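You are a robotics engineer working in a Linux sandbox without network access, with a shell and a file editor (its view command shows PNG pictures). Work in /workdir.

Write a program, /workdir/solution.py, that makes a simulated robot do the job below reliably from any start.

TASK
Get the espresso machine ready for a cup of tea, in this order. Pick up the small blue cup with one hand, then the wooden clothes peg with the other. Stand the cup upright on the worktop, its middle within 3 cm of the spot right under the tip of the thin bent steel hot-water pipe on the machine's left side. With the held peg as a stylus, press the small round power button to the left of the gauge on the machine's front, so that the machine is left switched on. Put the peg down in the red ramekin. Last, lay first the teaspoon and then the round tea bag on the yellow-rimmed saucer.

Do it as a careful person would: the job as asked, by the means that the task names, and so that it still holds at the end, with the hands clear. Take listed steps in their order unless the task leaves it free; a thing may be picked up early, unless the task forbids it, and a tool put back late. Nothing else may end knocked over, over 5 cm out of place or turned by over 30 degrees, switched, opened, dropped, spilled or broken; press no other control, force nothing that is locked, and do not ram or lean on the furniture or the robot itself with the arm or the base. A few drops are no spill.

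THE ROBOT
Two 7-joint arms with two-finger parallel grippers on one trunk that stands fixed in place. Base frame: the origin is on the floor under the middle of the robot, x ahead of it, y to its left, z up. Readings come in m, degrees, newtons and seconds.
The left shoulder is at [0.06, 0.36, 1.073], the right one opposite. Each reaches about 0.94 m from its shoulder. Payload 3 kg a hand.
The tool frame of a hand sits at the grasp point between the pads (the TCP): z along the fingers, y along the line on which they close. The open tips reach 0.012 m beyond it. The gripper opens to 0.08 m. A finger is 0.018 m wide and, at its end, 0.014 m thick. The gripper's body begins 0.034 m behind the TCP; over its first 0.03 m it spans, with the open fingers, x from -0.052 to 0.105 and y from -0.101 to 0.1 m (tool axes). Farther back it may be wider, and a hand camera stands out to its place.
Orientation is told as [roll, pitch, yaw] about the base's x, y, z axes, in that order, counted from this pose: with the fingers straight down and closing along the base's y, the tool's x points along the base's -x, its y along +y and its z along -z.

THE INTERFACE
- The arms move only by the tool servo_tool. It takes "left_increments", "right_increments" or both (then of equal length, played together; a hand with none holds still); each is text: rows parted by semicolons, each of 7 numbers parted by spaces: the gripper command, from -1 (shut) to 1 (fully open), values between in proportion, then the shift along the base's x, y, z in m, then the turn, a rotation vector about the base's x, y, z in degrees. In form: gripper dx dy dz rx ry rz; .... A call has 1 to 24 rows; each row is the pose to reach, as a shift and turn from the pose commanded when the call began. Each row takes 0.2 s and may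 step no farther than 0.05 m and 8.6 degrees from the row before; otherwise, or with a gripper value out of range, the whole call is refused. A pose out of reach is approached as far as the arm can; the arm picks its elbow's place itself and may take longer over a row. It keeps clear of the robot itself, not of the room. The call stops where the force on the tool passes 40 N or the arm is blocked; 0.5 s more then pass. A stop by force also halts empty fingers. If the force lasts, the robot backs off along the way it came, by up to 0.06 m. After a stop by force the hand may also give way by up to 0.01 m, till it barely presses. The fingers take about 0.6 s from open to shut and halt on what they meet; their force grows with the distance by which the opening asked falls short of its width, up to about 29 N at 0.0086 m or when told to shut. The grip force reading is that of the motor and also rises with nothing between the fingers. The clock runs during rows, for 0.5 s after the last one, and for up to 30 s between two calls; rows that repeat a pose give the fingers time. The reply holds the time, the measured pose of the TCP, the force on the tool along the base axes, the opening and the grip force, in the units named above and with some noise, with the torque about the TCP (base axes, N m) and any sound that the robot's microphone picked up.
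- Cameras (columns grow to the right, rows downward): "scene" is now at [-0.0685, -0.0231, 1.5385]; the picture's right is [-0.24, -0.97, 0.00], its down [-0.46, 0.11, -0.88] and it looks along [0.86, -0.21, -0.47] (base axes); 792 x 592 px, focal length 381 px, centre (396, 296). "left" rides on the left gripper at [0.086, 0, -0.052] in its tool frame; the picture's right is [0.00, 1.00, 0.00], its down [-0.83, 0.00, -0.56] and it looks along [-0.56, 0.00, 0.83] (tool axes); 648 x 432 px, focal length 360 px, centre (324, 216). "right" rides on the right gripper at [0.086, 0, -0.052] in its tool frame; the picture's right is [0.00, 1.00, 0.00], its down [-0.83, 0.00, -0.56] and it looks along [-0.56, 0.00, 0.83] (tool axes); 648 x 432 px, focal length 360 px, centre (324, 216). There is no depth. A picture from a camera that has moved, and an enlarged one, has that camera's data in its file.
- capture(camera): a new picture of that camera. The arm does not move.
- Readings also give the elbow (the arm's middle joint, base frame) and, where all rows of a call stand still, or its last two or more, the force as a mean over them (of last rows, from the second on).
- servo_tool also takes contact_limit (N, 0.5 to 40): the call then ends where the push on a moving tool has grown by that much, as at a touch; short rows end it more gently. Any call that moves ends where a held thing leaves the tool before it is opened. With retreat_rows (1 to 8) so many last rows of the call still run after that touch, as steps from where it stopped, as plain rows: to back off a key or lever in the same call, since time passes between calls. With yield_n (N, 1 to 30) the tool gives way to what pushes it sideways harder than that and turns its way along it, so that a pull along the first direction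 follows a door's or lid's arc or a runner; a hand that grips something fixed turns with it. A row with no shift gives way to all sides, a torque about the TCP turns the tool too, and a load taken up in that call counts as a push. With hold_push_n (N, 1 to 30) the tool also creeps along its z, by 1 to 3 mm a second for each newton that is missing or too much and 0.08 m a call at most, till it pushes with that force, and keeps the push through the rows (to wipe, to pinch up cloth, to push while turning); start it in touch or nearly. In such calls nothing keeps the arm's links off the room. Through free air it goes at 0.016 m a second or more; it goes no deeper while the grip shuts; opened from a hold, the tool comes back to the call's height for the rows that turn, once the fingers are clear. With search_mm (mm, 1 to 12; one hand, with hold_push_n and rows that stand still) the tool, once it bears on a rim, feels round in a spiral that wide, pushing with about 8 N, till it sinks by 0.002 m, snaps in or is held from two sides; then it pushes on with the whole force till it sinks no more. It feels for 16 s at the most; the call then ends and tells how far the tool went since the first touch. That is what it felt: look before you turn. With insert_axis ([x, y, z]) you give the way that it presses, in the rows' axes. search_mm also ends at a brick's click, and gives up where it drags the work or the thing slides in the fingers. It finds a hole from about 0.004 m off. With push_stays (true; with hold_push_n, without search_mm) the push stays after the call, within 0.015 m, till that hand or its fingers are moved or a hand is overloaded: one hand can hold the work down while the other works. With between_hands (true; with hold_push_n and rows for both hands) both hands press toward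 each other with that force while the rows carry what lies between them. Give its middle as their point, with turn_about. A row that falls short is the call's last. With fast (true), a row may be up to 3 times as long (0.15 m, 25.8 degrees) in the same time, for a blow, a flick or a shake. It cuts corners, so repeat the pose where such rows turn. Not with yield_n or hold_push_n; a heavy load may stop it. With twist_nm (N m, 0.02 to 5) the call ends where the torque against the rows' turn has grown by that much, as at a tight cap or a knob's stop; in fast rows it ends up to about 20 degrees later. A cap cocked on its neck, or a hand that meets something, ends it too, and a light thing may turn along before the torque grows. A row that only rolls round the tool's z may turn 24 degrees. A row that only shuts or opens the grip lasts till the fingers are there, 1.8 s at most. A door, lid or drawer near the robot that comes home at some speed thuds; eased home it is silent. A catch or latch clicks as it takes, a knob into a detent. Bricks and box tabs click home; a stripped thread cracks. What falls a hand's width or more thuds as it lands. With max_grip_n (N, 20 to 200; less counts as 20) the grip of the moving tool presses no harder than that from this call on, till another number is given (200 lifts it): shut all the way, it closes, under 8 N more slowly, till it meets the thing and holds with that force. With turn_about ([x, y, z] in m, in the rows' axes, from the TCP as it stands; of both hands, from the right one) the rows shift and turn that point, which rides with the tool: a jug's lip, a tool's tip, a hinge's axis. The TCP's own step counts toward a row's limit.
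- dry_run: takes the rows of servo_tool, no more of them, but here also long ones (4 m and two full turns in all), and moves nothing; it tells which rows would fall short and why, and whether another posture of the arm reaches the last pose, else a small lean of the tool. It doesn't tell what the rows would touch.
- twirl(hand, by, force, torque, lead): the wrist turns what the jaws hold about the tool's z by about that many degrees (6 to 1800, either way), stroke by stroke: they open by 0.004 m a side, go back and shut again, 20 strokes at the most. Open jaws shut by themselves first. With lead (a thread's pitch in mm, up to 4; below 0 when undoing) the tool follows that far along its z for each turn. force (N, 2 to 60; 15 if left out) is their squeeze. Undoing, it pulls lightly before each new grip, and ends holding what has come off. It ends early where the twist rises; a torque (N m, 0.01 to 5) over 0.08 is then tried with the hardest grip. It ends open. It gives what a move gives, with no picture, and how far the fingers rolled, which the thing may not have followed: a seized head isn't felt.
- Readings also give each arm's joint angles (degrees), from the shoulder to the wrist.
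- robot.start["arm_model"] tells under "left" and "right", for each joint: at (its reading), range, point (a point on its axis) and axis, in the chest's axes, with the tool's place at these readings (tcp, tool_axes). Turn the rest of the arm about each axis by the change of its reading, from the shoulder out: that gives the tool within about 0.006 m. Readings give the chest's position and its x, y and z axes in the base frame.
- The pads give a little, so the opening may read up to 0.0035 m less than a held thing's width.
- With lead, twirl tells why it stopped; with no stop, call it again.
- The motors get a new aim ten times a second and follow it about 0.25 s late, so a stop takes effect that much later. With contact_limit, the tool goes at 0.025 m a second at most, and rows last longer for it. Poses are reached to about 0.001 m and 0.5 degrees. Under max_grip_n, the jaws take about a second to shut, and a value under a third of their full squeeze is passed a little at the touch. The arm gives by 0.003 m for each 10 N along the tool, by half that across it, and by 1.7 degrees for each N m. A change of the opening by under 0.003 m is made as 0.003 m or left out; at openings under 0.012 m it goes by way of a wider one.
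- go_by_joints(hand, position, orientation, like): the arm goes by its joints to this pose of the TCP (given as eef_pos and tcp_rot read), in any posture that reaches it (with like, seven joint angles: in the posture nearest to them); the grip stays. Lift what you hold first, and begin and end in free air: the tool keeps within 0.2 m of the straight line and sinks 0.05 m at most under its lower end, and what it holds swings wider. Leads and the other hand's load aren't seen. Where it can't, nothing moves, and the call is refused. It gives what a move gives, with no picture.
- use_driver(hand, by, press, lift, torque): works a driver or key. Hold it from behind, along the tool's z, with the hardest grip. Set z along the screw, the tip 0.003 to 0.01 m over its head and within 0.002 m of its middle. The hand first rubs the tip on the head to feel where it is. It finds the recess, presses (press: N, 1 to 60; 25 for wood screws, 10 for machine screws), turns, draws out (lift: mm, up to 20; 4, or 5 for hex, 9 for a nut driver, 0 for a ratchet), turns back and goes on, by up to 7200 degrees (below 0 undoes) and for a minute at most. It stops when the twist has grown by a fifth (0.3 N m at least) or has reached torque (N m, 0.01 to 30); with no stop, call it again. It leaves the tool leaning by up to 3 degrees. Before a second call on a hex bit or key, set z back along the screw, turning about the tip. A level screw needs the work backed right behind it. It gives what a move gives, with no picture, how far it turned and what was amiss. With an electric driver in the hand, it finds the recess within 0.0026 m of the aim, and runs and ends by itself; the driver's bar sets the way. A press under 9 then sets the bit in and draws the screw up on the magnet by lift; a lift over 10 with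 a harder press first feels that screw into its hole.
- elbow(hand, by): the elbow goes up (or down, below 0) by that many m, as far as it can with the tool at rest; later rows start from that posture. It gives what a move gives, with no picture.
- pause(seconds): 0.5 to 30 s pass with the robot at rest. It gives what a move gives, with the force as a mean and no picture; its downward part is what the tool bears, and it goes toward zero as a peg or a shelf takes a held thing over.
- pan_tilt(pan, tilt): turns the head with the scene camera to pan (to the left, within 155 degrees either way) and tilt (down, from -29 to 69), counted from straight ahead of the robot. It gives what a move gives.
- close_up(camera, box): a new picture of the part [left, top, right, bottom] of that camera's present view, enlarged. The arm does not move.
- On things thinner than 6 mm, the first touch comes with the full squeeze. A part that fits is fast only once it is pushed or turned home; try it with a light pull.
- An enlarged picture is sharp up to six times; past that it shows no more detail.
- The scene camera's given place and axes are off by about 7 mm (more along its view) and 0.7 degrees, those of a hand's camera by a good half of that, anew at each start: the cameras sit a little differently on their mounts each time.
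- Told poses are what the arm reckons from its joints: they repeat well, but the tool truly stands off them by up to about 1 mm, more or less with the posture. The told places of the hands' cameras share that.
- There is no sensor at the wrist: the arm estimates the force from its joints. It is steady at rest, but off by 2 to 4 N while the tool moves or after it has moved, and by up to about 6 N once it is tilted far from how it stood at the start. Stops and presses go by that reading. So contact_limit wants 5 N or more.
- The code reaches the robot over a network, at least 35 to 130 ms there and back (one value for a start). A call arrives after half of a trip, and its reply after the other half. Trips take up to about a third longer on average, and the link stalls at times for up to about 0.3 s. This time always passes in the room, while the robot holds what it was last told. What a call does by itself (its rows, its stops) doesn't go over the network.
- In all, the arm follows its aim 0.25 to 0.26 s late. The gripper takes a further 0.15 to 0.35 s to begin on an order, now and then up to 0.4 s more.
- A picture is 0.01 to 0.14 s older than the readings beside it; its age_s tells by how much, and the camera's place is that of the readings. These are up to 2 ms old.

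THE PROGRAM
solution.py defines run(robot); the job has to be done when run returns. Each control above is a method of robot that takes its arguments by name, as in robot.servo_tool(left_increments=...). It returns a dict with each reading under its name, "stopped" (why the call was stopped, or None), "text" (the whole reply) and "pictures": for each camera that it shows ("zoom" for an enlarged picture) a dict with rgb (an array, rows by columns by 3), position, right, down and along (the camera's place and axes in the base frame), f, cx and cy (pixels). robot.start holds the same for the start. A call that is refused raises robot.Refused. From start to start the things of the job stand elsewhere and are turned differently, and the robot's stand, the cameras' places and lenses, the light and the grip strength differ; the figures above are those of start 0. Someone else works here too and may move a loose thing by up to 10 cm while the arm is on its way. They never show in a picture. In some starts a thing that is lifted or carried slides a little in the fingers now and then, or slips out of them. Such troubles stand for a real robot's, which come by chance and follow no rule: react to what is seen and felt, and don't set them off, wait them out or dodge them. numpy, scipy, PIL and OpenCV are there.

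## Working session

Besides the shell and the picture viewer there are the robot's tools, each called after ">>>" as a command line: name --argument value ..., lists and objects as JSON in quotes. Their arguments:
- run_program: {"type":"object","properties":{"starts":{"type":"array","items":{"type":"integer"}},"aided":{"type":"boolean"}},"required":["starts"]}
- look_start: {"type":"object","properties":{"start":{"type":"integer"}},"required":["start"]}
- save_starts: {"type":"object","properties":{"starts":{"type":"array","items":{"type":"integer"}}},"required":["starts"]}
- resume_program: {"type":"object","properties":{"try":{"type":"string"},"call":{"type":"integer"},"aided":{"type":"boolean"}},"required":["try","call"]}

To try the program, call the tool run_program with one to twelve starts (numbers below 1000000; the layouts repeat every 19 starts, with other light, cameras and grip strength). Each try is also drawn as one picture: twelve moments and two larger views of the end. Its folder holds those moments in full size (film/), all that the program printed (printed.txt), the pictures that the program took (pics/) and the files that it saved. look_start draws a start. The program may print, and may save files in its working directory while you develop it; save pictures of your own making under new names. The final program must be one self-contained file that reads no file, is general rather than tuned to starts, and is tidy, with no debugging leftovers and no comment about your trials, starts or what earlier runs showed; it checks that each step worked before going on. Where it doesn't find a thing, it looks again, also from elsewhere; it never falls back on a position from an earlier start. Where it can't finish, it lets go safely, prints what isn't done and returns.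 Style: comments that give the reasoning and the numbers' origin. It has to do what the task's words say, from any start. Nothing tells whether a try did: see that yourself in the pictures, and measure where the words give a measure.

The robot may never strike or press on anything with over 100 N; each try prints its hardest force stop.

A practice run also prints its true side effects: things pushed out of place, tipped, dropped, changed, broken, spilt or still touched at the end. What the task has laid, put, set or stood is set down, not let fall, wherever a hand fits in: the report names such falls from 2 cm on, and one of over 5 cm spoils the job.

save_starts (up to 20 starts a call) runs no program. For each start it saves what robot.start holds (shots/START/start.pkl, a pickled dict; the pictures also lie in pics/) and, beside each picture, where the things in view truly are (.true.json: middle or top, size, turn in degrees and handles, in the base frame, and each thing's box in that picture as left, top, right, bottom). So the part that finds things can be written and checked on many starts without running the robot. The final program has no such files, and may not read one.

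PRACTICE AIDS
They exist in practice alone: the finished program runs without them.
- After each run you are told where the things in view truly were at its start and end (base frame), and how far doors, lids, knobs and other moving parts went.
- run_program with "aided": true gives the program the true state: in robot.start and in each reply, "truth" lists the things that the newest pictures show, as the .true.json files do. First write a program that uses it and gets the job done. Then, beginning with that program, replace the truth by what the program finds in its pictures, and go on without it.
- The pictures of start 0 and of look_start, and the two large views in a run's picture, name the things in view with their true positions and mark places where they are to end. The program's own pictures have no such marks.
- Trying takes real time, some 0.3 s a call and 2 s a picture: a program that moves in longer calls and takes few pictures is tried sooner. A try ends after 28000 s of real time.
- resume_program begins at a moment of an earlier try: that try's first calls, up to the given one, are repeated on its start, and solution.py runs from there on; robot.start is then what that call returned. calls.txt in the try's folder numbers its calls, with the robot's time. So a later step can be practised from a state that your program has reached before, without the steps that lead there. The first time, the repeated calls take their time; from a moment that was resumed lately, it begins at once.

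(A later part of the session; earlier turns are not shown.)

```bash
cd /workdir; cat src/p6*.py src/p7*.py
```

```text
# ---------------------------------------------------------------- the room and the motions in it

class Room:
    """What is known of the room: the worktop's edges, the machine's pose and the loose things'."""

    def __init__(self, front, wall, hob):
        self.front, self.wall, self.hob = front, wall, hob
        self.machine = None
        self.things, self.last_seen = {}, {}
        self.stowed = set()       # the things that were put in or on their holders

    def note(self, name, pose):
        """A holder that was moved takes along what lies in it."""
        for other in self.stowed & self.things.keys():
            if RESTS[other].holder == name:
                place, axes = self.things[other]
                self.things[other] = place + pose[0] - self.last_seen[name], axes
        self.things[name], self.last_seen[name] = pose, pose[0]

    def blocks(self):
        known = {
            "worktop": [block([self.front + 1, 0, WORKTOP - 0.5], [1, 2, 0.5])],
            "fittings": [
                block([self.front + 1, self.wall + 1, 1], [1, 1, 2]),              # tall cabinet
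                block([self.front + 1.27, 0, WALL_UNITS + 0.5], [1, 2, 0.5]),
                block([self.front + 1.05, self.hob - 1, WORKTOP], [1, 1, 0.008]),  # hob
                block([self.front + 1.1, self.hob - 1.015, WORKTOP], [1, 1, 0.053]),   # its grates
                block([self.front + 1.42, 0, WORKTOP], [1, 2, 0.26]),              # kettle, at the back
                post([-0.08, 0], 0.15, 1.65)],                                     # the robot's trunk
        }
        if self.machine is None:
            known["machine"] = [block([self.front + 1.22, 0, WORKTOP], [1, 2, 0.35])]
            known["loose things"] = [block([self.front + 1, 0, WORKTOP], [1, 2, 0.08])]
        else:
            yaw = bearing(self.machine[1][:, 0])
            for name, parts in MACHINE_PARTS.items():
                known[name] = [block(placed(self.machine, (low + high)[None] / 2)[0], (high - low) / 2, yaw)
                               for low, high in np.array(parts).reshape(-1, 3, 2).transpose(0, 2, 1)]
        for name, pose in self.things.items():
            known[name] = outline_of(name, pose)
        return known

    def risk(self, places):
        """How much harm a fall from these places would do: more from high up, and near the edges."""
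        inside = np.minimum(places[..., 0] - self.front, places[..., 1] - self.hob)
        return (places[..., 2] - WORKTOP) / 0.05 + 6 * dislike(inside - 0.03, 0.04)

    def ground(self, places):
        """The height of what a thing can come to lie on: worktop, hob, saucer or ramekin."""
        height = np.where(places[..., 1] < self.hob, HOB_HEIGHT, 0)
        for name, (radii, heights) in PROFILES.items():
            if name in self.things:
                height = np.maximum(height, np.interp(spread(places, self.things[name][0]), radii, heights, right=0))
        return WORKTOP + height

    def settle(self, name, rows):
        """The poses in which a thing rests at rows of x, y, z, yaw: it tips so that its balance is lowest."""
        rest, rises = RESTS[name], np.linspace(-0.65, 0.65, 27)
        ahead, heights = heading(rows[:, 3]), np.zeros((len(rises), len(rows)))
        for k, rise in enumerate(rises):
            ground = self.ground(rows[:, None, :3] + column(rest.along * np.cos(rise)) * ahead[:, None])
            heights[k] = (ground - rest.under / np.cos(rise) - rest.along * np.sin(rise)).max(1)
        best = (heights + column(rest.balance * np.sin(rises))).argmin(0)
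        return level_pose(np.c_[rows[:, :2], heights[best, range(len(rows))]], rows[:, 3], rises[best])

    def raised(self, name):
        """Whether a thing lies on more than the worktop."""
        return self.things[name][0][2] > WORKTOP + UNDERSIDE[name] + 0.002

    def in_place(self, name):
        holder = self.things.get(RESTS[name].holder)
        return (name in self.things and holder is not None and self.raised(name)
                and spread(self.things[name][0], holder[0]) < RESTS[name].reach)

    def way_out(self, name):
        """The shift that draws a thing out from under the saucer's rim, where it reaches under that."""
        if "saucer" not in self.things or name == "cup" or self.raised(name):
            return np.zeros(3)
        spokes = (placed(self.things[name], SHAPES[name][:, :3]) - self.things["saucer"][0]) * [1, 1, 0]
        shortest = min(spokes, key=np.linalg.norm)
        return unit(shortest) * np.clip(SAUCER_RADIUS + 0.014 - np.linalg.norm(shortest), 0, 0.035)

    @property
    def spot(self):
        """The place on the worktop under the pipe's tip."""
        return np.r_[placed(self.machine, PIPE_TIP[None])[0, :2], WORKTOP]


def outline_of(name, pose):
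    """Blocks round a loose thing."""
    place, yaw = pose[0], bearing(pose[1][:, 0])
    if name == "ramekin":
        return [post(place, RAMEKIN_RADIUS, WORKTOP + RAMEKIN_HEIGHT)]
    if name == "saucer":
        return [post(place, SAUCER_RADIUS, WORKTOP + SAUCER_HEIGHT)]
    if name == "tea bag":
        return [post(place, BAG_RADIUS, place[2] + 0.012)]
    if name == "cup":
        return [post(place, CUP_RADIUS, WORKTOP + CUP_HEIGHT),
                block(place + heading(yaw) * CUP_HANDLE / 2, [CUP_HANDLE / 2, 0.006, CUP_HEIGHT], yaw)]
    shape = SHAPES[name]
    centres = shape[:, :3] @ pose[1].T @ turn(UP, yaw)
    low, high = (centres - shape[:, 3:]).min(0), (centres + shape[:, 3:]).max(0)
    return [block(place + turn(UP, yaw) @ (low + high) / 2, (high - low) / 2, yaw)]


def choices(*bounds):
    """Marks a motion with the ranges of its free choices. A motion takes the room, the hold (the
    thing's pose in the tool frame) where there is one, and arrays of choices; it gives a leg and a cost."""
    def mark(motion):
        motion.bounds = list(bounds)
        return motion
    return mark


ANY_WAY, EITHER = (-np.pi, np.pi), (-1, 1)


def shifted(pose, *shifts):
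    """The pose, and the poses reached from it by one shift after another."""
    poses = [pose]
    for shift in shifts:
        poses.append((poses[-1][0] + shift, pose[1]))
    return poses


def leaning(azimuth, tilt, lean, flip):
    """Tool axes: the fingers tilt from straight down toward the azimuth and close across it, and
    the hand leans to one side. flip puts the camera before or behind the fingers."""
    ahead = heading(azimuth)
    z = ahead * column(np.sin(tilt)) - UP * column(np.cos(tilt))
    return turn(ahead, lean) @ tool_axes(z, np.cross(UP, ahead) * column(sign(flip)))


def span(width, skew):
    """The opening for a rod that the fingers, 0.018 m wide, straddle askew."""
    return width / np.cos(skew) + 0.018 * np.abs(np.tan(skew))


def pinch(room, name, along, skew, R, opening, over=0.0015):
    """The leg to a flat thing, and the hold that it gives. The fingers take it so far along its x,
    their lowest corner a little over what it lies on. Where they close askew, it turns to fit them."""
    place, axes = room.things[name]
    point = place + column(along) * axes[:, 0]
    p = point - 0.007 * R[:, :, 2]
    drop = np.abs(R[:, 2]) @ [0.009, 0.014, 0.012] + np.abs(R[:, 2, 1]) * opening / 2
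    p[:, 2] = place[2] - UNDERSIDE[name] + over + drop
    turned = turn(UP, skew) @ axes
    hold = compose(undo((p, R)), (point - column(along) * turned[:, :, 0], turned))
    poses = shifted((p, R), 0.025 * UP, -0.055 * R[:, :, 2])
    drawn = hold[0] + room.way_out(name) @ R, hold[1]
    return Leg(poses, loaded(opening, name, drawn), ("worktop", name), len(SHAPES[name]) + 2, opening, hold)


@choices((-1.5, 1.5), (0, 1), (0.042, 0.052), EITHER, (0, 1))
def grip_cup(room, azimuth, slant, height, flip, steep):
    """Across the cup's body, with the handle well clear of the fingers. Under the pipe only two
    ranges of tilt keep the camera off both pipe and worktop: one with it below, one with it on top."""
    place, axes = room.things["cup"]
    R = leaning(azimuth, np.where(flip < 0, 1.02 + 0.28 * slant, 0.72 + 0.16 * slant), 0 * slant, flip)
    way = unit(column(steep) * UP - column(1 - steep) * R[:, :, 2])
    pose = place + column(height) * UP - 0.005 * R[:, :, 2], R
    leg = Leg(shifted(pose, 0.08 * way), fingers(FULL_OPENING), ("worktop", "cup"), 0, FULL_OPENING,
              compose(undo(pose), (place, axes)))
    return leg, 20 * (height - 0.042) + 2 * np.maximum(np.abs(R[:, :, 1] @ axes[:, 0]) - 0.65, 0)


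@choices(EITHER, (0.014, 0.032), (-0.2, 0.7), (-0.1, 0.1), (-0.9, 0.9), EITHER)
def grip_peg(room, end, offset, tilt, lean, skew, flip):
    """Near one end, so that the other stands out as the stylus; the round head is the better one.
    The less the fingers tilt, the longer is the line along which they hold."""
    azimuth = bearing(room.things["peg"][1][:, 0]) + np.pi * (end < 0) + skew
    leg = pinch(room, "peg", -offset * sign(end), skew, leaning(azimuth, tilt, lean, flip), span(0.028, skew))
    return leg, 0.2 * (end < 0) + tilt ** 2 + 6 * np.abs(lean) + 2 * np.abs(skew) + 3 * skew ** 2


@choices((-0.045, 0.012), (-0.7, 0.7), (-0.24, 0.24), (-0.7, 0.7), EITHER, (0.0015, 0.0055))
def grip_spoon(room, along, tilt, lean, skew, flip, over):
    """Near the neck, where the spoon balances and its handle arches 0.01 m over the worktop.
    Fingers that lean roll the flat handle on its edge, so they rather take it higher up."""
    R = leaning(bearing(room.things["spoon"][1][:, 0]) + skew, tilt, lean, flip)
    cost = tilt ** 2 + 3 * np.abs(lean) + 30 * lean ** 2 + 2 * np.abs(skew) + 100 * over + 60 * np.maximum(-along, 0)
    over = over * np.interp(along, [-0.045, -0.01], [0.3, 1])
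    return pinch(room, "spoon", along, skew, R, span(0.02, skew), over), cost


@choices(ANY_WAY, (-0.7, 0.7), (0.006, 0.016))
def grip_bag(room, azimuth, tilt, play):
    """Across its middle, rather the narrow way: it folds between the fingers and springs back later."""
    none, askew = 0 * tilt, azimuth - bearing(room.things["tea bag"][1][:, 0])
    opening = 0.04 + 0.009 * np.sin(askew) ** 2 + play
    leg = pinch(room, "tea bag", none, none, leaning(azimuth, tilt, none, none), opening)
    return leg, 2 * tilt ** 2 + 0.4 * np.sin(askew) ** 2 - 100 * (play - 0.016)


def setting(name, hold, goal, near, *shifts):
    """The leg that brings a held thing to the pose goal, with room for the fingers to open."""
    poses = shifted(compose(goal, undo(hold)), *shifts)
    return Leg(poses, loaded(FREED[name], name, hold), near, len(SHAPES[name]) + 2, FREED[name])


def set_aside(name):
    """The motion that puts a thing on any free place of the worktop, as it lay."""
    @choices((0, 1), (0, 1), ANY_WAY)
    def motion(room, hold, depth, width, yaw):
        place = np.c_[room.front + 0.07 + 0.2 * depth, room.hob + 0.07 + (room.wall - room.hob - 0.14) * width,
                      0 * yaw + WORKTOP + UNDERSIDE[name] + 0.001]
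        taken = [b for other, pose in room.things.items() for b in outline_of(other, pose)] + [post(room.spot, 0.04, 1)]
        leg = setting(name, hold, (place, turn(UP, yaw)), ("worktop",), 0.03 * UP, 0.04 * UP)
        return leg, 2 * dislike(distance(taken, place) - 0.04, 0.04)
    return motion


@choices((-0.3, 1.4), (0, 0.008), (0.1, 1.2))
def stand_cup(room, hold, azimuth, short, slope):
    """With its handle, the cup's middle lies 0.02 m off its axis; halfway between the two goes on
    the spot. The cup may stay a little short of it where the hand needs the room."""
    axes = turn(UP, azimuth - bearing(hold[1][..., 2, :]))
    place = room.spot - 0.01 * axes[:, :, 0] - column(short) * heading(azimuth)
    way = UP * column(np.sin(slope)) - heading(azimuth) * column(np.cos(slope))
    return setting("cup", hold, (place, axes), ("worktop",), 0.015 * UP, 0.065 * way), 60 * short


def stylus(hold):
    """+1 where the peg's head is the end that stands out of the fingers, -1 where its fork is."""
    return sign(np.einsum("...i,...i", hold[0], hold[1][..., 0]))


def pointing(hold, tip, way, roll):
    """The pose of a held peg whose free end lies at tip and points along way."""
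    x = way * column(stylus(hold))
    return tip - PEG_HALF * way, turn(x, roll) @ tool_axes(x, UP)[..., [2, 0, 1]]


@choices((-0.5, 0.5), (-0.5, 0.5), ANY_WAY)
def press_button(room, hold, aside, down, roll):
    """The tip goes along the button's axis, from 0.03 m before it to 0.004 m past its face. The
    peg points as nearly that way as can be, lest it swivel in the fingers."""
    across, inward, _ = room.machine[1].T
    way = unit(inward + column(aside) * across - column(down) * UP)
    goal = pointing(hold, placed(room.machine, BUTTON[None])[0] + 0.004 * inward, way, roll)
    poses = shifted(compose(goal, undo(hold)), -0.034 * inward)
    return Leg(poses, loaded(2 * PEG_RADIUS, "peg", hold), ("panel",), len(SHAPES["peg"])), 5 * (aside ** 2 + down ** 2)


@choices(ANY_WAY, (0.6, 1.0), ANY_WAY)
def stow_peg(room, hold, azimuth, slope, roll):
    """The peg is longer than the ramekin is wide, so it goes in aslant, its free end just over the
    far side of the floor. Let go, it sinks on the rim: by 0.017 m from the steepest slope."""
    way = heading(azimuth) * column(np.cos(slope)) - UP * column(np.sin(slope))
    tip = room.things["ramekin"][0] + (RAMEKIN_FLOOR_RADIUS - 0.009) * heading(azimuth) + (RAMEKIN_FLOOR + 0.006) * UP
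    leg = setting("peg", hold, pointing(hold, tip, way, roll), ("ramekin",), 0.055 * UP - 0.015 * heading(azimuth))
    return leg._replace(free=len(SHAPES["peg"])), 2 * (slope - 0.6)


@choices(ANY_WAY, EITHER)
def lay_spoon(room, hold, yaw, side):
    """To one side of the saucer, which leaves the other to the tea bag, with the bowl well inside.
    The handle stands out over the rim, and had better not point at the tea bag."""
    axes = turn(UP, yaw)
    place = room.things["saucer"][0] + 0.018 * column(sign(side)) * axes[:, :, 1] - 0.01 * axes[:, :, 0] + 0.016 * UP
    bag = room.things.get("tea bag")
    cost = 0 if bag is None else 2 * dislike(np.linalg.norm(place - SPOON_HALF * axes[:, :, 0] - bag[0], axis=1) - 0.03, 0.03)
    return setting("spoon", hold, (place, axes), ("saucer", "worktop"), 0.07 * UP), cost


@choices(ANY_WAY, ANY_WAY, (0, 0.03))
def lay_bag(room, hold, yaw, azimuth, off):
    """As near the saucer's middle as the spoon allows, and just so high that the opened fingers
    stay off its slope."""
    middle, axes = room.things["saucer"][0], turn(UP, yaw)
    place = middle + column(off) * heading(azimuth)
    tips = placed(compose((place, axes), undo(hold)), grid([-0.009, 0.009], [-0.042, 0.042], [0.012]))
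    out = np.linalg.norm((tips - middle)[..., :2], axis=-1).max(1)
    height = np.interp(out, [SAUCER_FLOOR_RADIUS, SAUCER_RADIUS], [SAUCER_FLOOR, SAUCER_HEIGHT]) + 0.003
    return setting("tea bag", hold, (place + column(height) * UP, axes), ("saucer", "worktop"), 0.07 * UP), 60 * out


GRIPS = {"cup": grip_cup, "peg": grip_peg, "spoon": grip_spoon, "tea bag": grip_bag}
# ---------------------------------------------------------------- moving

PARKED = np.radians([25, -50, 0, 120, 0, 110, 0])    # folded beside the head, far from the worktop
GUARD = 8       # N: a push that ends a close approach; the force reading itself strays by up to 4


class NoWay(Setback):
    """The planner found no motion. It searches at random, so it may find one next time."""


class Hands:
    """Moves both arms through the room."""

    def __init__(self, robot):
        self.rig = Rig(robot)
        self.arms = self.left, self.right = Arm(self.rig, "left"), Arm(self.rig, "right")
        self.rng = np.random.default_rng(0)
        self.room = None

    def other(self, arm):
        return self.left if arm is self.right else self.right

    def space(self, arm, postures=None):
        """The room with the other arm in it, as it stands or in all the given postures."""
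        return Space(arm.chain, self.room.blocks(), self.other(arm).spheres(postures))

    def check(self, stopped=None):
        """After a move: the loads must still be in the fingers, and nothing was in the way."""
        for arm in self.arms:
            if arm.load and not arm.holds():
                name, arm.load = arm.load, None
                self.room.last_seen[name] = compose(arm.pose, arm.hold)[0]
                arm.grip(FREED[name])
                raise Setback(f"the {name} slipped out of the fingers")
        if stopped:
            raise Setback(f"a move was stopped: {stopped}")

    def risk(self, arm, q):
        if not arm.load:
            return np.zeros(len(q))
        return self.room.risk(compose(arm.chain.pose(q), arm.hold)[0]) * (3 if arm.load == "cup" else 1)

    def go(self, arm, goal):
        if np.abs(goal - arm.q).max() < 0.02:
            return
        way = route(self.space(arm), arm.q, goal, arm.extra(), lambda q: self.risk(arm, q), self.rng)
        if way is None:
            raise NoWay(f"the {arm.side} arm finds no free way")
        for posture in way:
            for q in hops(arm.chain, arm.q, posture):
                self.check(arm.hop(q))

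    def park(self, arm):
        """The last joint stays as it is: that saves turning it."""
        if np.abs(arm.q - PARKED)[:6].max() > 0.15:
            self.go(arm, np.r_[PARKED[:6], np.clip(arm.q[6], -1.5, 1.5)])

    def give_way(self, arm, postures, gap=0.02):
        """Takes an arm out of the way of the other's postures. A load stays over the worktop."""
        space = self.space(arm, postures)
        if space.gap_to_other(*arm.spheres())[0] > gap:
            return
        if not arm.load:
            return self.park(arm)
        room, axes = self.room, compose(arm.pose, arm.hold)[1]

        def propose(x, y, z, yaw, roll, pitch):
            thing = np.stack([x, y, z], -1), turn(UP, yaw) @ turn(np.stack([roll, pitch, 0 * roll], -1), 1.0) @ axes
            return [(Leg([compose(thing, undo(arm.hold))], arm.extra()), 0.3 * room.risk(thing[0]))]
        tip = (-0.05, 0.05) if arm.load == "cup" else (-1, 1)
        bounds = [(room.front - 0.05, room.front + 0.35), (room.hob, room.wall), (WORKTOP + 0.02, WORKTOP + 0.35),
                  ANY_WAY, tip, tip]
        space.apart += gap - 0.02
        self.go(arm, self.plan(arm, space, propose, [bounds], "make room", least=0.012).postures[0])

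    def plan(self, arm, space, propose, bounds, purpose, **options):
        for _ in range(3):
            plan = search(space, arm.q, propose, bounds, self.rng, **options)
            if plan:
                return plan
        raise NoWay(f"the {arm.side} arm finds no way to {purpose}")

    def reach(self, arm, plan):
        """Goes to where a plan's leg begins. Where there is no way, the other arm makes more room."""
        postures = np.r_[np.linspace(arm.q, plan.postures[-1], 8), plan.postures]
        self.give_way(self.other(arm), postures)
        try:
            self.go(arm, plan.postures[-1])
        except NoWay:
            self.give_way(self.other(arm), postures, 0.07)
            self.go(arm, plan.postures[-1])

    def approach(self, arm, propose, bounds, purpose, look):
        """Goes to where a leg begins and calls look() there, since things may have been moved.
        Returns the leg as fitted to what was seen."""
        for _ in range(4):
            plan = self.plan(arm, Space(arm.chain, self.room.blocks()), propose, bounds, purpose)
            if not arm.load:
                arm.grip(max(arm.asked, plan.leg.opening))
            self.reach(arm, plan)
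            if not arm.load:
                arm.grip(plan.leg.opening)
            look(plan)
            leg = subset(propose(*column(plan.choice))[0][0], [0])
            way_in = leg._replace(poses=[tuple(part[None] for part in arm.pose), *leg.poses[::-1]])
            _, gap, freedom, miss = self.space(arm).follow(arm.q[None], way_in)
            leg = subset(leg, 0)
            if gap[0] > 0.001 and freedom[0] > 0 and miss[0] < 0.001 and len(between(arm.pose, leg.poses[-1])) < 2:
                return leg
            print("   again", gap, freedom, miss, len(between(arm.pose, leg.poses[-1])))
        raise Setback(f"things keep moving as the {arm.side} hand comes to {purpose}")

    def enter(self, arm, poses):
        """Follows poses, given last to first, gently. Returns whether a touch ended it early."""
        for pose in poses[::-1]:
            touched = arm.line(pose, contact_limit=GUARD)
            self.check()
            if touched:
                return True
        return False

    def leave(self, arm, poses):
        for pose in poses:
            self.check(arm.line(pose, 0.015))

    def aim(self, arm, target, distances, elevations, azimuths=ANY_WAY, cost=None, postures=None):
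        """Brings a hand's camera to look at the target, with nothing in between. cost prices the
        camera's axes. The other arm may be about to take the given postures."""
        now, dead_ends = self.space(arm), []

        def propose(azimuth, elevation, away, roll):
            along = heading(azimuth) * column(np.cos(elevation)) - UP * column(np.sin(elevation))
            # The target sits a little above the picture's middle, away from the fingers.
            camera = turn(along, roll) @ tool_axes(along, heading(azimuth)) @ turn(X, -0.15)
            R = camera @ CAMERA_AXES.T
            p = target - column(away) * along - R @ CAMERA_AT
            sight = target - column(np.linspace(0.07, away, 9, axis=1)) * along[:, None]
            hindrance = 3 * dislike(now.gap_of_points(sight), 0.015)
            hindrance += sum(4 * dislike(np.linalg.norm(p - end, axis=1), 0.15) for end in dead_ends)
            return [(Leg([(p, R)], arm.extra()), 3 * away + hindrance + (cost(camera) if cost else 0))]
        bounds = [[azimuths, elevations, distances, ANY_WAY]]
        while len(dead_ends) < 3:
            plan = self.plan(arm, self.space(arm, postures), propose, bounds, "get a view", least=0.012)
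            try:
                return self.go(arm, plan.postures[0])
            except NoWay:
                dead_ends.append(plan.poses[0][0])
        raise NoWay(f"the {arm.side} arm finds no way to a view")
```

```bash
cd /workdir; cat src/p8*.py src/p9*.py
```

```text
# ---------------------------------------------------------------- looking

MOVED = 0.012       # m: a smaller change in a thing's place may be an error of measurement
MOVED_AT_MOST = 0.12


class Eyes(Hands):
    """Keeps what is known of the room up to date with the hand cameras."""

    def __init__(self, robot):
        super().__init__(robot)
        self.pads, self.panels = {}, []
        self.first_pictures = []
        for arm in self.arms:
            shot, (p, R) = robot.start["pictures"][arm.side], arm.pose
            corners = placed((p, R), PAD_CORNERS)
            pixels, quality = pad_corners(Picture(shot, arm.mount), corners)
            self.pads[arm] = (shot, corners, pixels) if quality > 0.4 else (shot, corners[:0], pixels[:0])
            arm.mount = calibrate(self.pads[arm])[0]
            self.first_pictures.append(self.picture(arm.side, arm.mount, shot))

    def picture(self, camera, mount, shot=None):
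        shot = shot or self.rig.call("capture", camera=camera)["pictures"][camera]
        hidden = [np.c_[centres[0], radii] for centres, radii in (arm.spheres() for arm in self.arms)]
        return Picture(shot, mount, np.concatenate(hidden))

    def view(self, arm):
        return self.picture(arm.side, arm.mount)

    def see_room(self):
        """Each edge is measured by the hand that starts more nearly over it; the head looks last."""
        left, right = self.first_pictures

        def pictures(*first):
            yield from first
            self.rig.call("pan_tilt", pan=self.rng.uniform(-20, 10), tilt=40)
            yield self.picture("scene", np.zeros(6))
        # From the robot's side, the worktop's dark front face adds about 0.01 m.
        front = border(pictures(right, left), [0, -0.25], [0, 0.1], -X, np.arange(0.35, 0.75, 0.001)) + 0.01
        wall = border(pictures(left, right), [front + 0.02, 0], [front + 0.3, 0], Y, np.arange(0, 0.5, 0.001))
        # The hob's dark skirt looks like worktop for 0.007 m.
        hob = border(pictures(right, left), [front + 0.08, 0], [front + 0.35, 0], -Y, np.arange(-0.55, -0.1, 0.001)) + 0.007
        self.room = Room(front, wall, hob)

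    def see_machine(self):
        """Looks for the panel with the right camera. Every view of it improves the machine's pose
        and that camera's calibration. Returns the picture."""
        room, picture = self.room, self.view(self.right)
        if room.machine is None:
            places = grid(room.front + np.arange(0.2, 0.5, 0.005), np.arange(room.hob, room.wall, 0.005), [PANEL_HEIGHT])
            yaws = np.arange(-1.5, 0.5, 0.15)
        else:
            places = room.machine[0] + grid(*[np.arange(-3, 4) * 0.004] * 2, [0])
            yaws = bearing(room.machine[1][:, 0]) + np.array([-0.02, 0.02])
        score, pose = spot_thing(picture, panel_edges, places, yaws, rise=0.003)
        print("   panel", round(score, 2))
        if score < 0.65:
            raise Setback("the machine's panel is not in sight")
        self.panels.append((picture.shot, picture.project(placed(pose, np.array([BUTTON, -BUTTON])))))
        self.right.mount, room.machine = calibrate(self.pads[self.right], self.panels, [*pose[0][:2], bearing(pose[1][:, 0])])
        picture.correct(self.right.mount)
        return picture

    def see_peg(self, picture):
        """Measures how the peg lies in the left hand. Of that arm, only the fingers hide it."""
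        left, own = self.left, fingers(self.left.opening)
        picture = Picture(picture.shot, self.right.mount, np.c_[placed(left.pose, own[:, :3]), own[:, 3]])
        left.hold = peg_hold(picture, left.pose, left.hold)

    def find(self, picture, name, reach, flattest):
        """The pose of a thing on the worktop, within reach of where it was last seen, or None.
        Places are left out where the sight is flatter than given or something else is in it."""
        room, look, last = self.room, LOOKS[name], self.room.last_seen.get(name)
        places = grid(room.front + np.arange(0, 0.45, 0.004), np.arange(room.hob, room.wall, 0.004), [WORKTOP + look.origin])
        if last is not None:
            places = places[np.linalg.norm((places - last)[:, :2], axis=1) < reach]
        sights = picture.sight(places)
        rays = (places + (look.top - look.origin) * UP)[:, None] + sights[:, None] * column(np.arange(12) * 0.008)
        others = [b for other, blocks in room.blocks().items() for b in blocks
                  if other not in (name, "worktop") and (other not in RESTS or name in RESTS)]
        clear = (distance(others, rays).min(1) > 0) & (sights[:, 2] > flattest) & (sights @ picture.axes[:, 2] < -0.5)
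        score, pose = spot_thing(picture, look.model, places[clear], look.yaws)
        self.score = score
        return pose if score > look.least else None

    def glance(self, picture, *wanted):
        """Measures the wanted things, and notes which of the others have been moved. Returns the
        names of those seen."""
        room, seen = self.room, set()
        for name in LOOKS:
            if name in (self.left.load, self.right.load) or name in room.stowed:
                continue
            old, flattest = room.things.get(name), 0.0 if name in wanted else 0.45
            pose = old and self.find(picture, name, MOVED, flattest)
            pose = pose or self.find(picture, name, MOVED_AT_MOST if old else 1.0, flattest)
            stayed = old and pose and np.linalg.norm(pose[0] - old[0]) < MOVED
            if pose and name == "cup":
                pose = handle_pose(picture, pose[0]) or (stayed and (pose[0], old[1]))
            elif pose and old and name in ("peg", "tea bag") and pose[1][:, 0] @ old[1][:, 0] < 0:
                pose = pose[0], turn(UP, np.pi) @ pose[1]       # both ends look alike
            if pose:
                seen.add(name)
                if name in wanted or not stayed:
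                    room.note(name, pose)
        return seen

    def locate(self, name):
        """Makes sure that a thing's place is known. It is looked for from above: where it was last
        seen, then elsewhere, with a hand that is free if there is one."""
        room = self.room
        arm = self.left if self.right.load and not self.left.load else self.right
        for attempt in range(4):
            if name in room.things:
                return
            target = np.array([room.front + 0.16, self.rng.uniform(room.hob + 0.15, room.wall - 0.15), WORKTOP])
            if attempt % 2 == 0 and name in room.last_seen:
                target[:2] = np.clip(room.last_seen[name][:2], [room.front, room.hob], [room.front + 0.27, room.wall - 0.05])
            if attempt == 1 and not self.other(arm).load:
                self.park(self.other(arm))
            azimuth = self.rng.uniform(-1.5, 2.5)
            self.aim(arm, target, (0.33, 0.45), (0.8, 1.55), cost=lambda camera: 4 * camera[:, 2, 2]
                     - min(attempt, 1) * 2 * camera[:, :, 2] @ heading(azimuth))
            self.glance(self.view(arm), name)
        if name not in room.things:
            raise Setback(f"the {name} is nowhere to be seen")

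    def confirm(self, picture, name):
        """The thing must be seen; otherwise its place is forgotten."""
        if name not in self.glance(picture, name):
            self.room.things.pop(name, None)
            raise Setback(f"the {name} is not where it was")

    def rests(self, name):
        """Whether a thing is seen in or on its holder: from where the right hand is, else from above."""
        room, holder = self.room, RESTS[name].holder
        room.stowed.add(name)
        for attempt in range(3):
            if attempt:
                self.locate(holder)
                azimuth = self.rng.uniform(-1.5, 2.5)
                self.aim(self.right, room.things[holder][0], (0.24, 0.35), (0.9, 1.55), cost=lambda camera: 6 * camera[:, 2, 2]
                         - (attempt - 1) * 3 * camera[:, :, 2] @ heading(azimuth))
            picture = self.view(self.right)
            if holder not in self.glance(picture, holder):
                if attempt:
                    del room.things[holder]
                continue
            pose = spot_resting(picture, name, room.things[holder][0])
            if pose:
                room.note(name, pose)
                return True
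        room.stowed.remove(name)
        room.things.pop(name, None)
        return False

    def cup_stands(self):
        """Whether the cup is seen upright under the pipe: its axis and its middle, which the handle
        puts 0.02 m off the axis, must both lie within 0.03 m less the error of measurement."""
        room = self.room
        if "cup" not in self.glance(self.view(self.right), "cup"):
            room.things.pop("cup", None)
            self.locate("cup")
        place, axes = room.things["cup"]
        return max(np.linalg.norm(place + out * axes[:, 0] - room.spot) for out in (0, 0.02)) < 0.025
# ---------------------------------------------------------------- the job

TRIES = 8


class Job(Eyes):
    """The steps of the task. Each checks its result, and can be begun anew after a setback."""

    def __init__(self, robot):
        super().__init__(robot)
        self.pressed = False

    def take(self, arm, name, *uses):
        """Picks a thing up with a grip that suits the motions which are to follow."""
        if arm.load == name:
            return
        room, motions = self.room, [GRIPS[name], *uses]
        cuts = np.cumsum([len(motion.bounds) for motion in motions])

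        def propose(*choice):
            grip = motions[0](room, *choice[:cuts[0]])
            return [grip] + [use(room, grip[0].hold, *choice[first:last]) for use, first, last in zip(uses, cuts, cuts[1:])]
        self.locate(name)
        leg = self.approach(arm, propose, [motion.bounds for motion in motions], f"take the {name}",
                            lambda plan: self.confirm(self.view(arm), name))
        if self.enter(arm, leg.poses) and np.linalg.norm(arm.pose[0] - leg.poses[0][0]) > 0.003:
            self.leave(arm, leg.poses[1:])
            del room.things[name]
            raise Setback(f"the fingers met something on their way to the {name}")
        arm.grip(0.0)
        arm.load, arm.hold, way_out = name, leg.hold, room.way_out(name)
        del room.things[name]
        if not arm.holds():
            arm.load = None
            arm.grip(leg.opening)
            self.leave(arm, leg.poses[1:])
            raise Setback(f"the fingers missed the {name}")
        if way_out.any():
            self.enter(arm, shifted(arm.pose, way_out + 0.001 * UP)[1:])
        self.leave(arm, shifted(arm.pose, 0.02 * UP)[1:])

    def bring(self, arm, motion, purpose, look):
        return self.approach(arm, lambda *choice: [motion(self.room, arm.hold, *choice)], [motion.bounds], purpose, look)

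    def put(self, arm, motion, look=lambda plan: None, beyond=0.0):
        """Sets the load down: it may go beyond its place by that much to find the ground."""
        name = arm.load
        leg = self.bring(arm, motion, f"put the {name} down", look)
        p, R = leg.poses[0]
        if self.enter(arm, [(p - beyond * UP, R), *leg.poses[1:]]) and np.linalg.norm(arm.pose[0] - p) > 0.015:
            self.leave(arm, leg.poses[1:])
            raise Setback(f"the {name} met something on its way down")
        place, axes = compose(arm.pose, arm.hold)
        self.room.note(name, (place - (place[2] - WORKTOP) * UP * (name == "cup"), axes))
        arm.load = None
        arm.grip(leg.opening)
        self.leave(arm, leg.poses[1:])

    def watch(self, plan, target, elevations, azimuths, cost=lambda along: 0):
        """Brings the right camera to see the target and, from the side, the peg in the left hand."""
        closing = self.left.pose[1][:, 1]
        self.aim(self.right, target, (0.24, 0.42), elevations, azimuths, postures=plan.postures, cost=lambda camera:
                 cost(camera[:, :, 2]) + 6 * np.maximum(0.6 - np.abs(camera[:, :, 2] @ closing), 0))

    def look_round(self):
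        """The machine stands at the back, toward the corner. Two views of it, with the camera
        rolled apart, let the camera's own errors be told from the machine's place."""
        if self.room is None:
            self.see_room()
        room, right = self.room, self.right
        self.park(self.left)
        if room.machine is None:
            aside = self.rng.uniform(-0.1, 0.2) if self.setbacks else 0
            self.aim(right, np.array([room.front + 0.26, room.wall - 0.33 + aside, PANEL_HEIGHT + 0.02]),
                     (0.22, 0.3), (0.15, 0.4), np.array([0.55, 0.9]) - 2 * aside)
            self.see_machine()
        first = Picture(self.panels[0][0], right.mount).axes
        self.aim(right, room.machine[0], (0.2, 0.3), (0.3, 0.7), bearing(room.machine[1][:, 1]) + np.array([-0.5, 0.5]),
                 lambda camera: camera[:, :, 0] @ first[:, 0] + 3 * camera[:, :, 2] @ first[:, 2])
        self.see_machine()
        self.first_pictures[1].correct(right.mount)
        self.glance(self.first_pictures[1])

    def take_cup(self):
        self.take(self.right, "cup", stand_cup)

    def take_peg(self):
        self.take_cup()
        self.locate("ramekin")
        self.take(self.left, "peg", press_button, stow_peg)

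    def place_cup(self):
        if self.right.load or not self.cup_stands():
            self.take_cup()
            self.put(self.right, stand_cup, beyond=0.003)
            if not self.cup_stands():
                raise Setback("the cup is not under the pipe")

    def lamp_is_lit(self, picture):
        glow = lamp_glow(picture, self.room.machine)
        print("   lamp", round(glow, 2))
        if abs(glow) < 0.4:
            raise Setback("the power lamp is not in sight")
        return glow > 0

    def switch_on(self):
        """The button toggles, so after a press the lamp decides whether to press again."""
        left, room = self.left, self.room
        inward = room.machine[1][:, 1]
        if self.pressed:
            self.aim(self.right, room.machine[0], (0.24, 0.4), (0, 0.8), bearing(inward) + np.array([-0.6, 0.6]))
            if self.lamp_is_lit(self.see_machine()):
                return
            self.pressed = False
        self.locate("ramekin")
        self.take(left, "peg", press_button, stow_peg)

        def look(plan):
            self.watch(plan, placed(room.machine, BUTTON[None])[0] - 0.01 * inward, (-0.1, 0.8),
                       bearing(inward) + np.array([-0.8, 0.8]), lambda along: 6 * np.maximum(0.75 - along @ inward, 0))
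            self.see_peg(self.see_machine())
        leg = self.bring(left, press_button, "press the button", look)
        self.leave(left, leg.poses[1:])
        self.pressed = True
        self.press(leg.poses[0], inward)
        self.leave(left, leg.poses[1:])
        picture = self.see_machine()
        self.see_peg(picture)
        if not self.lamp_is_lit(picture):
            self.pressed = False
            raise Setback("the machine is still off")

    def press(self, pose, inward):
        """Goes in by 0.002 m at a time, till the button clicks or the push is more than a switch takes."""
        rest = np.array(self.rig.readings["left_ft_force"])
        for depth in np.arange(-0.008, 0.015, 0.002):
            self.left.line((pose[0] + depth * inward, pose[1]), 0.005, contact_limit=15)
            readings = self.rig.readings
            print("   press", round(depth + 0.004, 3), round((rest - readings["left_ft_force"]) @ inward, 1), readings.get("heard"))
            if "click" in str(readings.get("heard")) or (rest - readings["left_ft_force"]) @ inward > 27:
                break

    def deliver(self, arm, name, motion, look):
        """Takes a thing to its holder, unless it is seen there already."""
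        if arm.load != name and name not in self.room.things.keys() - self.room.stowed and self.rests(name):
            return
        self.locate(RESTS[name].holder)
        self.take(arm, name, motion)
        self.put(arm, motion, look)
        self.room.stowed.add(name)
        if arm is self.left:
            self.park(arm)
        if not self.rests(name):
            raise Setback(f"the {name} is not seen in its place")

    def put_peg_away(self):
        left = self.left

        def look(plan):
            self.watch(plan, self.room.things["ramekin"][0] + 0.06 * UP, (0.4, 1.2), (0.7, 2.9))
            picture = self.view(self.right)
            self.see_peg(picture)
            self.confirm(picture, "ramekin")
        self.deliver(left, "peg", stow_peg, look)

    def lay(self, name, motion):
        def look(plan):
            picture = self.view(self.right)
            self.confirm(picture, "saucer")
        self.deliver(self.right, name, motion, look)

    def let_go(self):
        """Sets down whatever is still held, and takes the hands away."""
        for arm in self.arms:
            if arm.load:
                self.put(arm, set_aside(arm.load), beyond=0.003)
        for arm in self.arms[::-1]:
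            self.park(arm)

    def attempt(self, step):
        """Repeats a step till it works. A grip with which it keeps failing is given up for a new one."""
        for self.setbacks in range(TRIES):
            try:
                if self.setbacks == TRIES // 2 and self.room:
                    self.let_go()
                step()
                return True
            except Setback as setback:
                print(f"Setback: {setback}.")
        return False

    def run(self):
        placings = [("put the peg in the ramekin", self.put_peg_away),
                    ("lay the teaspoon on the saucer", lambda: self.lay("spoon", lay_spoon)),
                    ("lay the tea bag on the saucer", lambda: self.lay("tea bag", lay_bag))]
        standing = ("stand the cup under the pipe", self.place_cup)
        steps = [("find the machine", self.look_round), ("pick up the cup", self.take_cup),
                 ("pick up the peg", self.take_peg), standing, ("switch the machine on", self.switch_on), *placings]
        # Things may have been moved meanwhile. Gone through again, a step only looks, unless it is undone.
        steps += [placings[1], placings[0], standing]
        while steps and self.attempt(steps[0][1]):
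            print("DONE", steps[0][0], self.rig.readings["time_s"])
            steps.pop(0)
        undone = list(dict.fromkeys(words for words, _ in steps))
        if self.room and not self.attempt(self.let_go):
            undone.append("take the hands clear")
        print("Not done: " + "; ".join(undone) + "." if undone else "All done.")


def run(robot):
    Job(robot).run()
```

```bash
cd /workdir; diff /tmp/src_v1/p3_find.py src/p3_find.py; cat dev/stub.py dev/build.sh dev/ed.py dev/lib.py dev/fk.sh
```

```text
124c124
< def spot_thing(picture, model, places, yaws, rise=0.0, count=8):
---
> def spot_thing(picture, model, places, yaws, rise=0.0, settle=poses_of, retint=None):
126c126
<     in height too. Returns the best score and its pose."""
---
>     in height too. settle gives the poses for rows of x, y, z, yaw. Returns the best score and pose."""
130,133c130,133
<     for rows in (groups == group for group in np.unique(groups)):
<         for k, axes in enumerate(turn(UP, yaws)):
<             poses = places[rows], np.broadcast_to(axes, (rows.sum(), 3, 3))
<             scores[k, rows] = picture.match(model(unit(sights[rows].mean(0)) @ axes), poses, 0.005)
---
>     for k, yaw in enumerate(yaws):
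>         for rows in (groups == group for group in np.unique(groups)):
>             edges = model(unit(sights[rows].mean(0)) @ turn(UP, yaw))
>             scores[k, rows] = picture.match(edges, settle(np.insert(places[rows], 3, yaw, 1)), 0.005, retint)
135c135
<     while len(found) <= count and scores.size and scores.max() > 0.2:
---
>     while len(found) <= 8 and scores.size and scores.max() > 0.2:
137c137
<         scores[np.ix_(np.abs(wrap(yaws - yaws[k])) < 1, np.linalg.norm(places - places[i], axis=1) < 0.015)] = 0
---
>         scores[np.ix_(np.abs(wrap(yaws - yaws[k])) < 1, spread(places, places[i]) < 0.015)] = 0
139c139
<         best, score = climb(lambda rows, share: picture.match(edges, poses_of(rows), 0.002 + 0.002 * share),
---
>         best, score = climb(lambda rows, share: picture.match(edges, settle(rows), 0.002 + 0.002 * share, retint),
141c141
<         found.append((score, poses_of(best)))
---
>         found.append((score, only(settle(best[None]))))
180c180
<     return tuple(part[0] for part in slipped(hold, best[None])) if shown > 0.35 else hold
---
>     return only(slipped(hold, best[None])) if shown > 0.35 else hold
204,207c204,206
< # How they look where they are to end: the holder, the tint against it, a pose that they rest in,
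< # and how far from the holder's middle that pose's origin may lie. The peg leans on the rim; the
< # spoon counts by its bowl, since its handle lies on the rim.
< Rest = namedtuple("Rest", "holder tint yaws pose reach least")
---
> # The things that go in or on a holder: their tint against its pale glaze, how far from its middle
> # theirs may end, and the heights of their undersides at places along them, with where they balance.
> Rest = namedtuple("Rest", "holder tint reach along under balance")
209,211c208,211
<     "peg": Rest("ramekin", TANNER, evenly(48), (np.array([0.017, 0, 0.04]), turn(Y, -0.6)), 0.008, 0.45),
<     "spoon": Rest("saucer", GRAINIER, evenly(56), (np.array([-0.0475, 0, 0.013]), turn(Y, 0.1)), 0.045, 0.5),
<     "tea bag": Rest("saucer", YELLOWER - LIGHTER, evenly(4, np.pi), (0.007 * UP, np.eye(3)), 0.04, 0.5),
---
>     "peg": Rest("ramekin", TANNER, 0.028, np.linspace(-0.048, 0.048, 17), -PEG_RADIUS, 0),
>     "spoon": Rest("saucer", GRAINIER, 0.05, np.linspace(-0.07, 0.07, 15),
>                   np.array([0, 2, 3, 5, 6, 8, 8, 9, 9, 10, 5, 1, 0, 2, 8]) / 1000, 0.01),
>     "tea bag": Rest("saucer", YELLOWER - LIGHTER, 0.045, np.linspace(-0.02, 0.02, 5), np.array([3, 0, 0, 0, 3]) / 1000, 0),
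213,227d212
< 
< 
< def spot_resting(picture, name, middle):
<     """The pose of a thing in or on its holder, which stands at middle, or None."""
<     rest = RESTS[name]
< 
<     def model(sight):
<         edges = LOOKS[name].model(sight @ rest.pose[1], rest.tint)
<         return np.c_[placed(rest.pose, edges[:, :3]), edges[:, 3:6] @ rest.pose[1].T, edges[:, 6:]]
<     offsets = grid(np.arange(-12, 13) * 0.004, np.arange(-12, 13) * 0.004, [0])
<     score, pose = spot_thing(picture, model, middle + offsets[np.linalg.norm(offsets, axis=1) <= rest.reach], rest.yaws)
<     print("   resting", name, round(score, 2), pose and np.linalg.norm(pose[0] - middle).round(3))
<     if score > rest.least and np.linalg.norm(pose[0] - middle) < rest.reach + 0.008:
<         return compose(pose, rest.pose)
<     return None

# ================= development stub: logs the detectors against the truth
import pickle, time
NAMES = {"cup": "espresso cup", "peg": "dolly peg", "spoon": "teaspoon", "tea bag": "tea bag", "saucer": "saucer", "ramekin": "ramekin"}
def true_pose(name, t):
    c = np.array(t["centre"]); yaw = np.radians(t.get("yaw", 0))
    if name == "peg": return level_pose(c, yaw + np.pi / 2)
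    if name == "cup": c = c - 0.0195 * heading(yaw)
    z = t["foot_top_z"][0] if "foot_top_z" in t else max(WORKTOP, t["top_z"] - 0.011)
    return level_pose([c[0], c[1], z], yaw)
def truth_of(reply):
    t = reply.get("truth", [])
    if isinstance(t, dict): t = t.get("things", t)
    return {x["name"]: x for x in t}
class Logged(Job):
    count = 0; T = {}; off = None; calls = 0
    def __init__(self, robot):
        self.T = self.T0 = truth_of(robot.start); self.was = {n: np.array(t["centre"]) for n, t in self.T.items() if "centre" in t}
        if "hot water spout spot" in self.T: self.off = np.array(self.T["hot water spout spot"]["top"]) - [0.777, 0.066, 0.92]
        super().__init__(robot)
        call = self.rig.call
        def counted(control, **a):
            self.calls += 1; r = call(control, **a)
            if r.get("heard"): print("   heard", self.calls, r["heard"])
            if r.get("stopped"): print("   stopped", self.calls, str(r["stopped"])[:150])
            return r
        self.rig.call = counted
    def picture(self, camera, mount, shot=None):
        if shot is None:
            reply = self.rig.call("capture", camera=camera); shot = reply["pictures"][camera]; self.T = truth_of(reply)
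        p = super().picture(camera, mount, shot)
        self.count += 1; p.n = self.count
        import inspect; tag = [f.function for f in inspect.stack(0)[1:5] if f.function not in ("view", "<lambda>")][:2]
        print(f" snap {self.count} call {self.calls} t {self.rig.readings['time_s']} {camera} {tag}")
        if SAVE:
            pickle.dump(dict(tag=tag[0], side=camera, shot=shot, truth=self.T, mount=mount, hidden=p.hidden, room=self.room and dict(self.room.__dict__),
                             readings={k: v for k, v in self.rig.readings.items() if k not in ("pictures", "truth")},
                             loads={a.side: (a.load, a.hold) for a in (self.left, self.right)}), open(f"snap{self.count:02d}.pkl", "wb"))
        for name, full in NAMES.items():
            t = self.T.get(full)
            if not t: continue
            arm = [a for a in self.arms if a.load == name]
            if arm: self.was.pop(full, None)
            if arm and name != "tea bag":
                a = arm[0]
                c = placed(compose(a.pose, a.hold), np.array([{"cup": [0.0195, 0, 0.029], "peg": [0, 0, 0], "spoon": [0, 0, 0.007]}[name]], float))[0]
                d = (np.array(t["centre"]) - c) @ a.pose[1]
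                if np.linalg.norm(d) > 0.004: print("   TRUE hold off", name, "tool mm", (1000 * d).round(1), t.get("tilt"), "open", a.opening)
            elif not arm:
                if full in self.was and np.linalg.norm(self.was[full] - t["centre"]) > 0.004: print("   TRUE moved", name, self.was[full], t["centre"], t.get("tilt"))
                self.was[full] = np.array(t["centre"])
        return p
    def find(self, picture, name, reach, flattest):
        r = super().find(picture, name, reach, flattest); t = self.T.get(NAMES[name])
        s = f"{name[:3]}{'*' if reach > MOVED else ''} {self.score:.2f}"
        if r is None: s += " -"
        elif t:
            tp = true_pose(name, t); dy = np.degrees(wrap(bearing(r[1][:, 0]) - bearing(tp[1][:, 0])))
            if name == "peg": dy = (dy + 90) % 180 - 90
            e = 1000 * np.linalg.norm((r[0] - tp[0])[:2])
            s += f" {e:.0f}mm" + (f" {dy:.0f}d" if name in ("peg", "spoon") else "") + (" WRONG" if e > 12 else "")
        elif self.T: s += " NOT-IN-TRUTH"
        if self.score: self.line.append(s)
        return r
    def glance(self, picture, *wanted):
        self.line = []; t = time.process_time(); r = super().glance(picture, *wanted)
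        print("   glance", wanted, " | ".join(self.line), "%.1fs" % (time.process_time() - t)); return r
    def see_machine(self):
        p = super().see_machine()
        if self.off is not None: print("   machine err", (1000 * (self.room.machine[0] - self.off - [0.8575, -0.05, 1.203])).round(1), round(np.degrees(bearing(self.room.machine[1][:, 0])) + 38, 1))
        return p
    def plan(self, arm, space, propose, bounds, purpose, **o):
        t = time.process_time(); plan = super().plan(arm, space, propose, bounds, purpose, **o)
        gap = space.follow(plan.postures[:1], plan.leg._replace(poses=[(p[None], R[None]) for p, R in plan.poses]))[1]
        if "view" not in purpose: print("  plan", arm.side, purpose, plan.choice.round(3), "gap %.4f" % gap[0], "q", np.degrees(plan.postures[0]).round(), "%.1fs" % (time.process_time() - t))
        return plan
    def take(self, arm, name, *uses):
        had = arm.load; super().take(arm, name, *uses)
        if not had: print("  took", name, arm.opening)
SAVE = True
def run(robot):
    import io, contextlib, traceback
    np.set_printoptions(suppress=True, linewidth=200); out = io.StringIO()
    with contextlib.redirect_stdout(out):
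        try: Logged(robot).run()
        except Exception: print("CRASH", traceback.format_exc())
    open("log.txt", "w").write(out.getvalue())
    for l in out.getvalue().splitlines():
        if any(k in l for k in ("Setback", "TRUE", "WRONG", "NOT-IN", "stopped", "heard", "CRASH", "done", "again")) and not l.endswith("click"): print(l.strip()[:130])
    print("cpu", round(time.process_time()))
#!/bin/sh
cd /workdir; python3 - "$@" <<'P'
import glob,sys
s='\n\n'.join(open(f).read() for f in sorted(glob.glob('src/p*.py')))
for f in sys.argv[1:]: s+=open(f).read()
open('solution.py','w').write(s)
P
def sub(f,a,b):
    f='/workdir/src/'+[x for x in __import__('os').listdir('/workdir/src') if x.startswith(f)][0]
    s=open(f).read(); assert s.count(a)==1,(f,a,s.count(a)); open(f,'w').write(s.replace(a,b))
import sys,pickle,json,glob,time
src=''.join(open(f).read()+'\n\n' for f in sorted(glob.glob('/workdir/src/p*.py')))
open('/tmp/lib_all.py','w').write(src); exec(compile(src,'/tmp/lib_all.py','exec'))
np.set_printoptions(suppress=True,linewidth=200,precision=4)
def rpose(r,h): return np.array(r[h+'_eef_pos']),Rotation.from_euler('xyz',r[h+'_tcp_rot'],degrees=True).as_matrix()@HOME
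def loadpic(path):
    c={k:np.array(v) if isinstance(v,list) else v for k,v in json.load(open(path[:-4]+'.json')).items()}
    c['rgb']=cv2.imread(path)[...,::-1].copy(); return c
def startof(s): return pickle.load(open(f'/workdir/shots/{s}/start.pkl','rb'))
def truth(s):
    T={}
    for c in ['scene','left','right']:
        for t in json.load(open(f'/workdir/shots/{s}/pics/000_{c}.true.json'))['things']: T[t['name']]=t
    return T
def mounts(s):
    d=startof(s); M={}
    for h in ('left','right'):
        p,R=rpose(d,h); c=p+PAD_CORNERS@R.T; px,ql=pad_corners(Picture(d['pictures'][h],np.zeros(6)),c); M[h]=calibrate((d['pictures'][h],c,px))[0]
    return M
def snap(r,n): return pickle.load(open(glob.glob(f'/workdir/runs/{r:03d}_*')[0]+f'/snap{n:02d}.pkl','rb'))
def rect(P,o,eu,ev,w,h,res,grid=0.01,gamma=0.6):
    u,v=np.meshgrid(np.arange(-w,w,res),np.arange(h,-h,-res)); px=P.project(o+u[...,None]*eu+v[...,None]*ev).astype(np.float32)-0.5
    im=cv2.remap(P.rgb[...,::-1].copy(),px[...,0],px[...,1],cv2.INTER_CUBIC); im=(255*np.clip(im/255.,0,1)**gamma).astype(np.uint8)
    if grid:
      for x in np.arange(-int(w/grid),int(w/grid)+1)*grid:
        for y in np.arange(-int(h/grid),int(h/grid)+1)*grid: cv2.circle(im,(int((x+w)/res),int((h-y)/res)),2 if abs(x)+abs(y)<1e-6 else 1,(0,0,255),-1)
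    return im
def sn(run,n): return pickle.load(open(f'/workdir/runs/{run}/snap{int(n):02d}.pkl','rb'))
def offset(s): return np.array(truth(s%19)["hot water spout spot"]["top"])-[0.777,0.066,0.92]
def true_machine(s): return level_pose(np.array([0.8575,-0.05,1.203])+offset(s),np.radians(-38))
NAMES = {"cup": "espresso cup", "peg": "dolly peg", "spoon": "teaspoon", "tea bag": "tea bag", "saucer": "saucer", "ramekin": "ramekin"}
def true_pose(name, t):
    c = np.array(t["centre"]); yaw = np.radians(t.get("yaw", 0))
    if name == "peg": return level_pose(c, yaw + np.pi / 2)
    if name == "cup": c = c - 0.0195 * heading(yaw)
    z = t["foot_top_z"][0] if "foot_top_z" in t else max(WORKTOP, t["top_z"] - 0.011)
    return level_pose([c[0], c[1], z], yaw)
def hidden_of(d,chains,loads=None):
    out=[]
    for h in ('left','right'):
        ex=loaded(d[h+'_opening'],*loads[h]) if loads and loads[h][0] else fingers(d[h+'_opening'])
        c,r=chains[h].outline(np.radians(d[h+'_joint angles'])[None],ex); out.append(np.c_[c[0],r])
    return np.concatenate(out)
def draw(P,E,pose,slack=0.003,size=256,half=None):
    v=P.votes(E,(pose[0][None],pose[1][None]),slack)[0]; px=P.project(placed(pose,E[:,:3]))
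    c=(px.min(0)+px.max(0))/2; h=half or np.ptp(px,axis=0).max()*0.7+5; k=size/2/h
    im=cv2.warpAffine(np.ascontiguousarray(P.rgb[...,::-1]),np.array([[k,0,size/2-k*(c[0]-.5)],[0,k,size/2-k*(c[1]-.5)]]),(size,size),flags=cv2.INTER_CUBIC)
    im=(255*(im/255.)**0.7).astype(np.uint8)
    for p,x in zip(px,v): cv2.circle(im,tuple(np.clip((p-c)*k+size/2,-999,9999).astype(int)),2,(255,0,255) if np.isnan(x) else (0,255,0) if x>0.5 else (0,255,255) if x>0 else (0,0,255),-1)
    return im
def sheet(ims,cols,name='m1.png'):
    ims=list(ims)
    while len(ims)%cols: ims.append(0*ims[0])
    cv2.imwrite('/workdir/dev/'+name,np.vstack([np.hstack(ims[i:i+cols]) for i in range(0,len(ims),cols)]))
class Rb:
    class Refused(Exception): pass
    def __init__(s,n): s.start=startof(n)
def revive(run,n,cls=None):
    """A Job in the state of a snap."""
    s=int(run.split('start')[1]); d=sn(run,n); e=(cls or Job)(Rb(s if s<39 else s%19)); e.rig.readings=d['readings']
    for a in e.arms: a.load,a.hold=d['loads'][a.side]
    e.room=Room(0,0,0); e.room.__dict__.update(d['room']); getattr(e,d['side']).mount=d['mount']
    return e,d,Picture(d['shot'],d['mount'],d['hidden'])
def why(space,q,extra):
    c,r=space.chain.outline(np.atleast_2d(q),extra); out={}
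    for n,b in space.blocks.items():
        for k,x in enumerate(b):
            g=distance([x],c)[0]-r; out[f'{n}{k}']=(round(float(g.min()),4),int(g.argmin()))
    if space.spheres is not None: out['other']=(round(float(space.gap_to_other(c,r)[0]),4),0)
    return sorted(out.items(),key=lambda x:x[1])[:4]
#!/bin/sh
# fk.sh seed [-d]
cd /workdir/dev; python3 fake.py $2 $1 0 2 4 6 8 10 12 14 16 18 > /tmp/fa.txt 2>&1 & (sleep 1; python3 fake.py $2 $1 1 3 5 7 9 11 13 15 17 > /tmp/fb.txt 2>&1); wait; cat /tmp/fa.txt /tmp/fb.txt | sort -n
```

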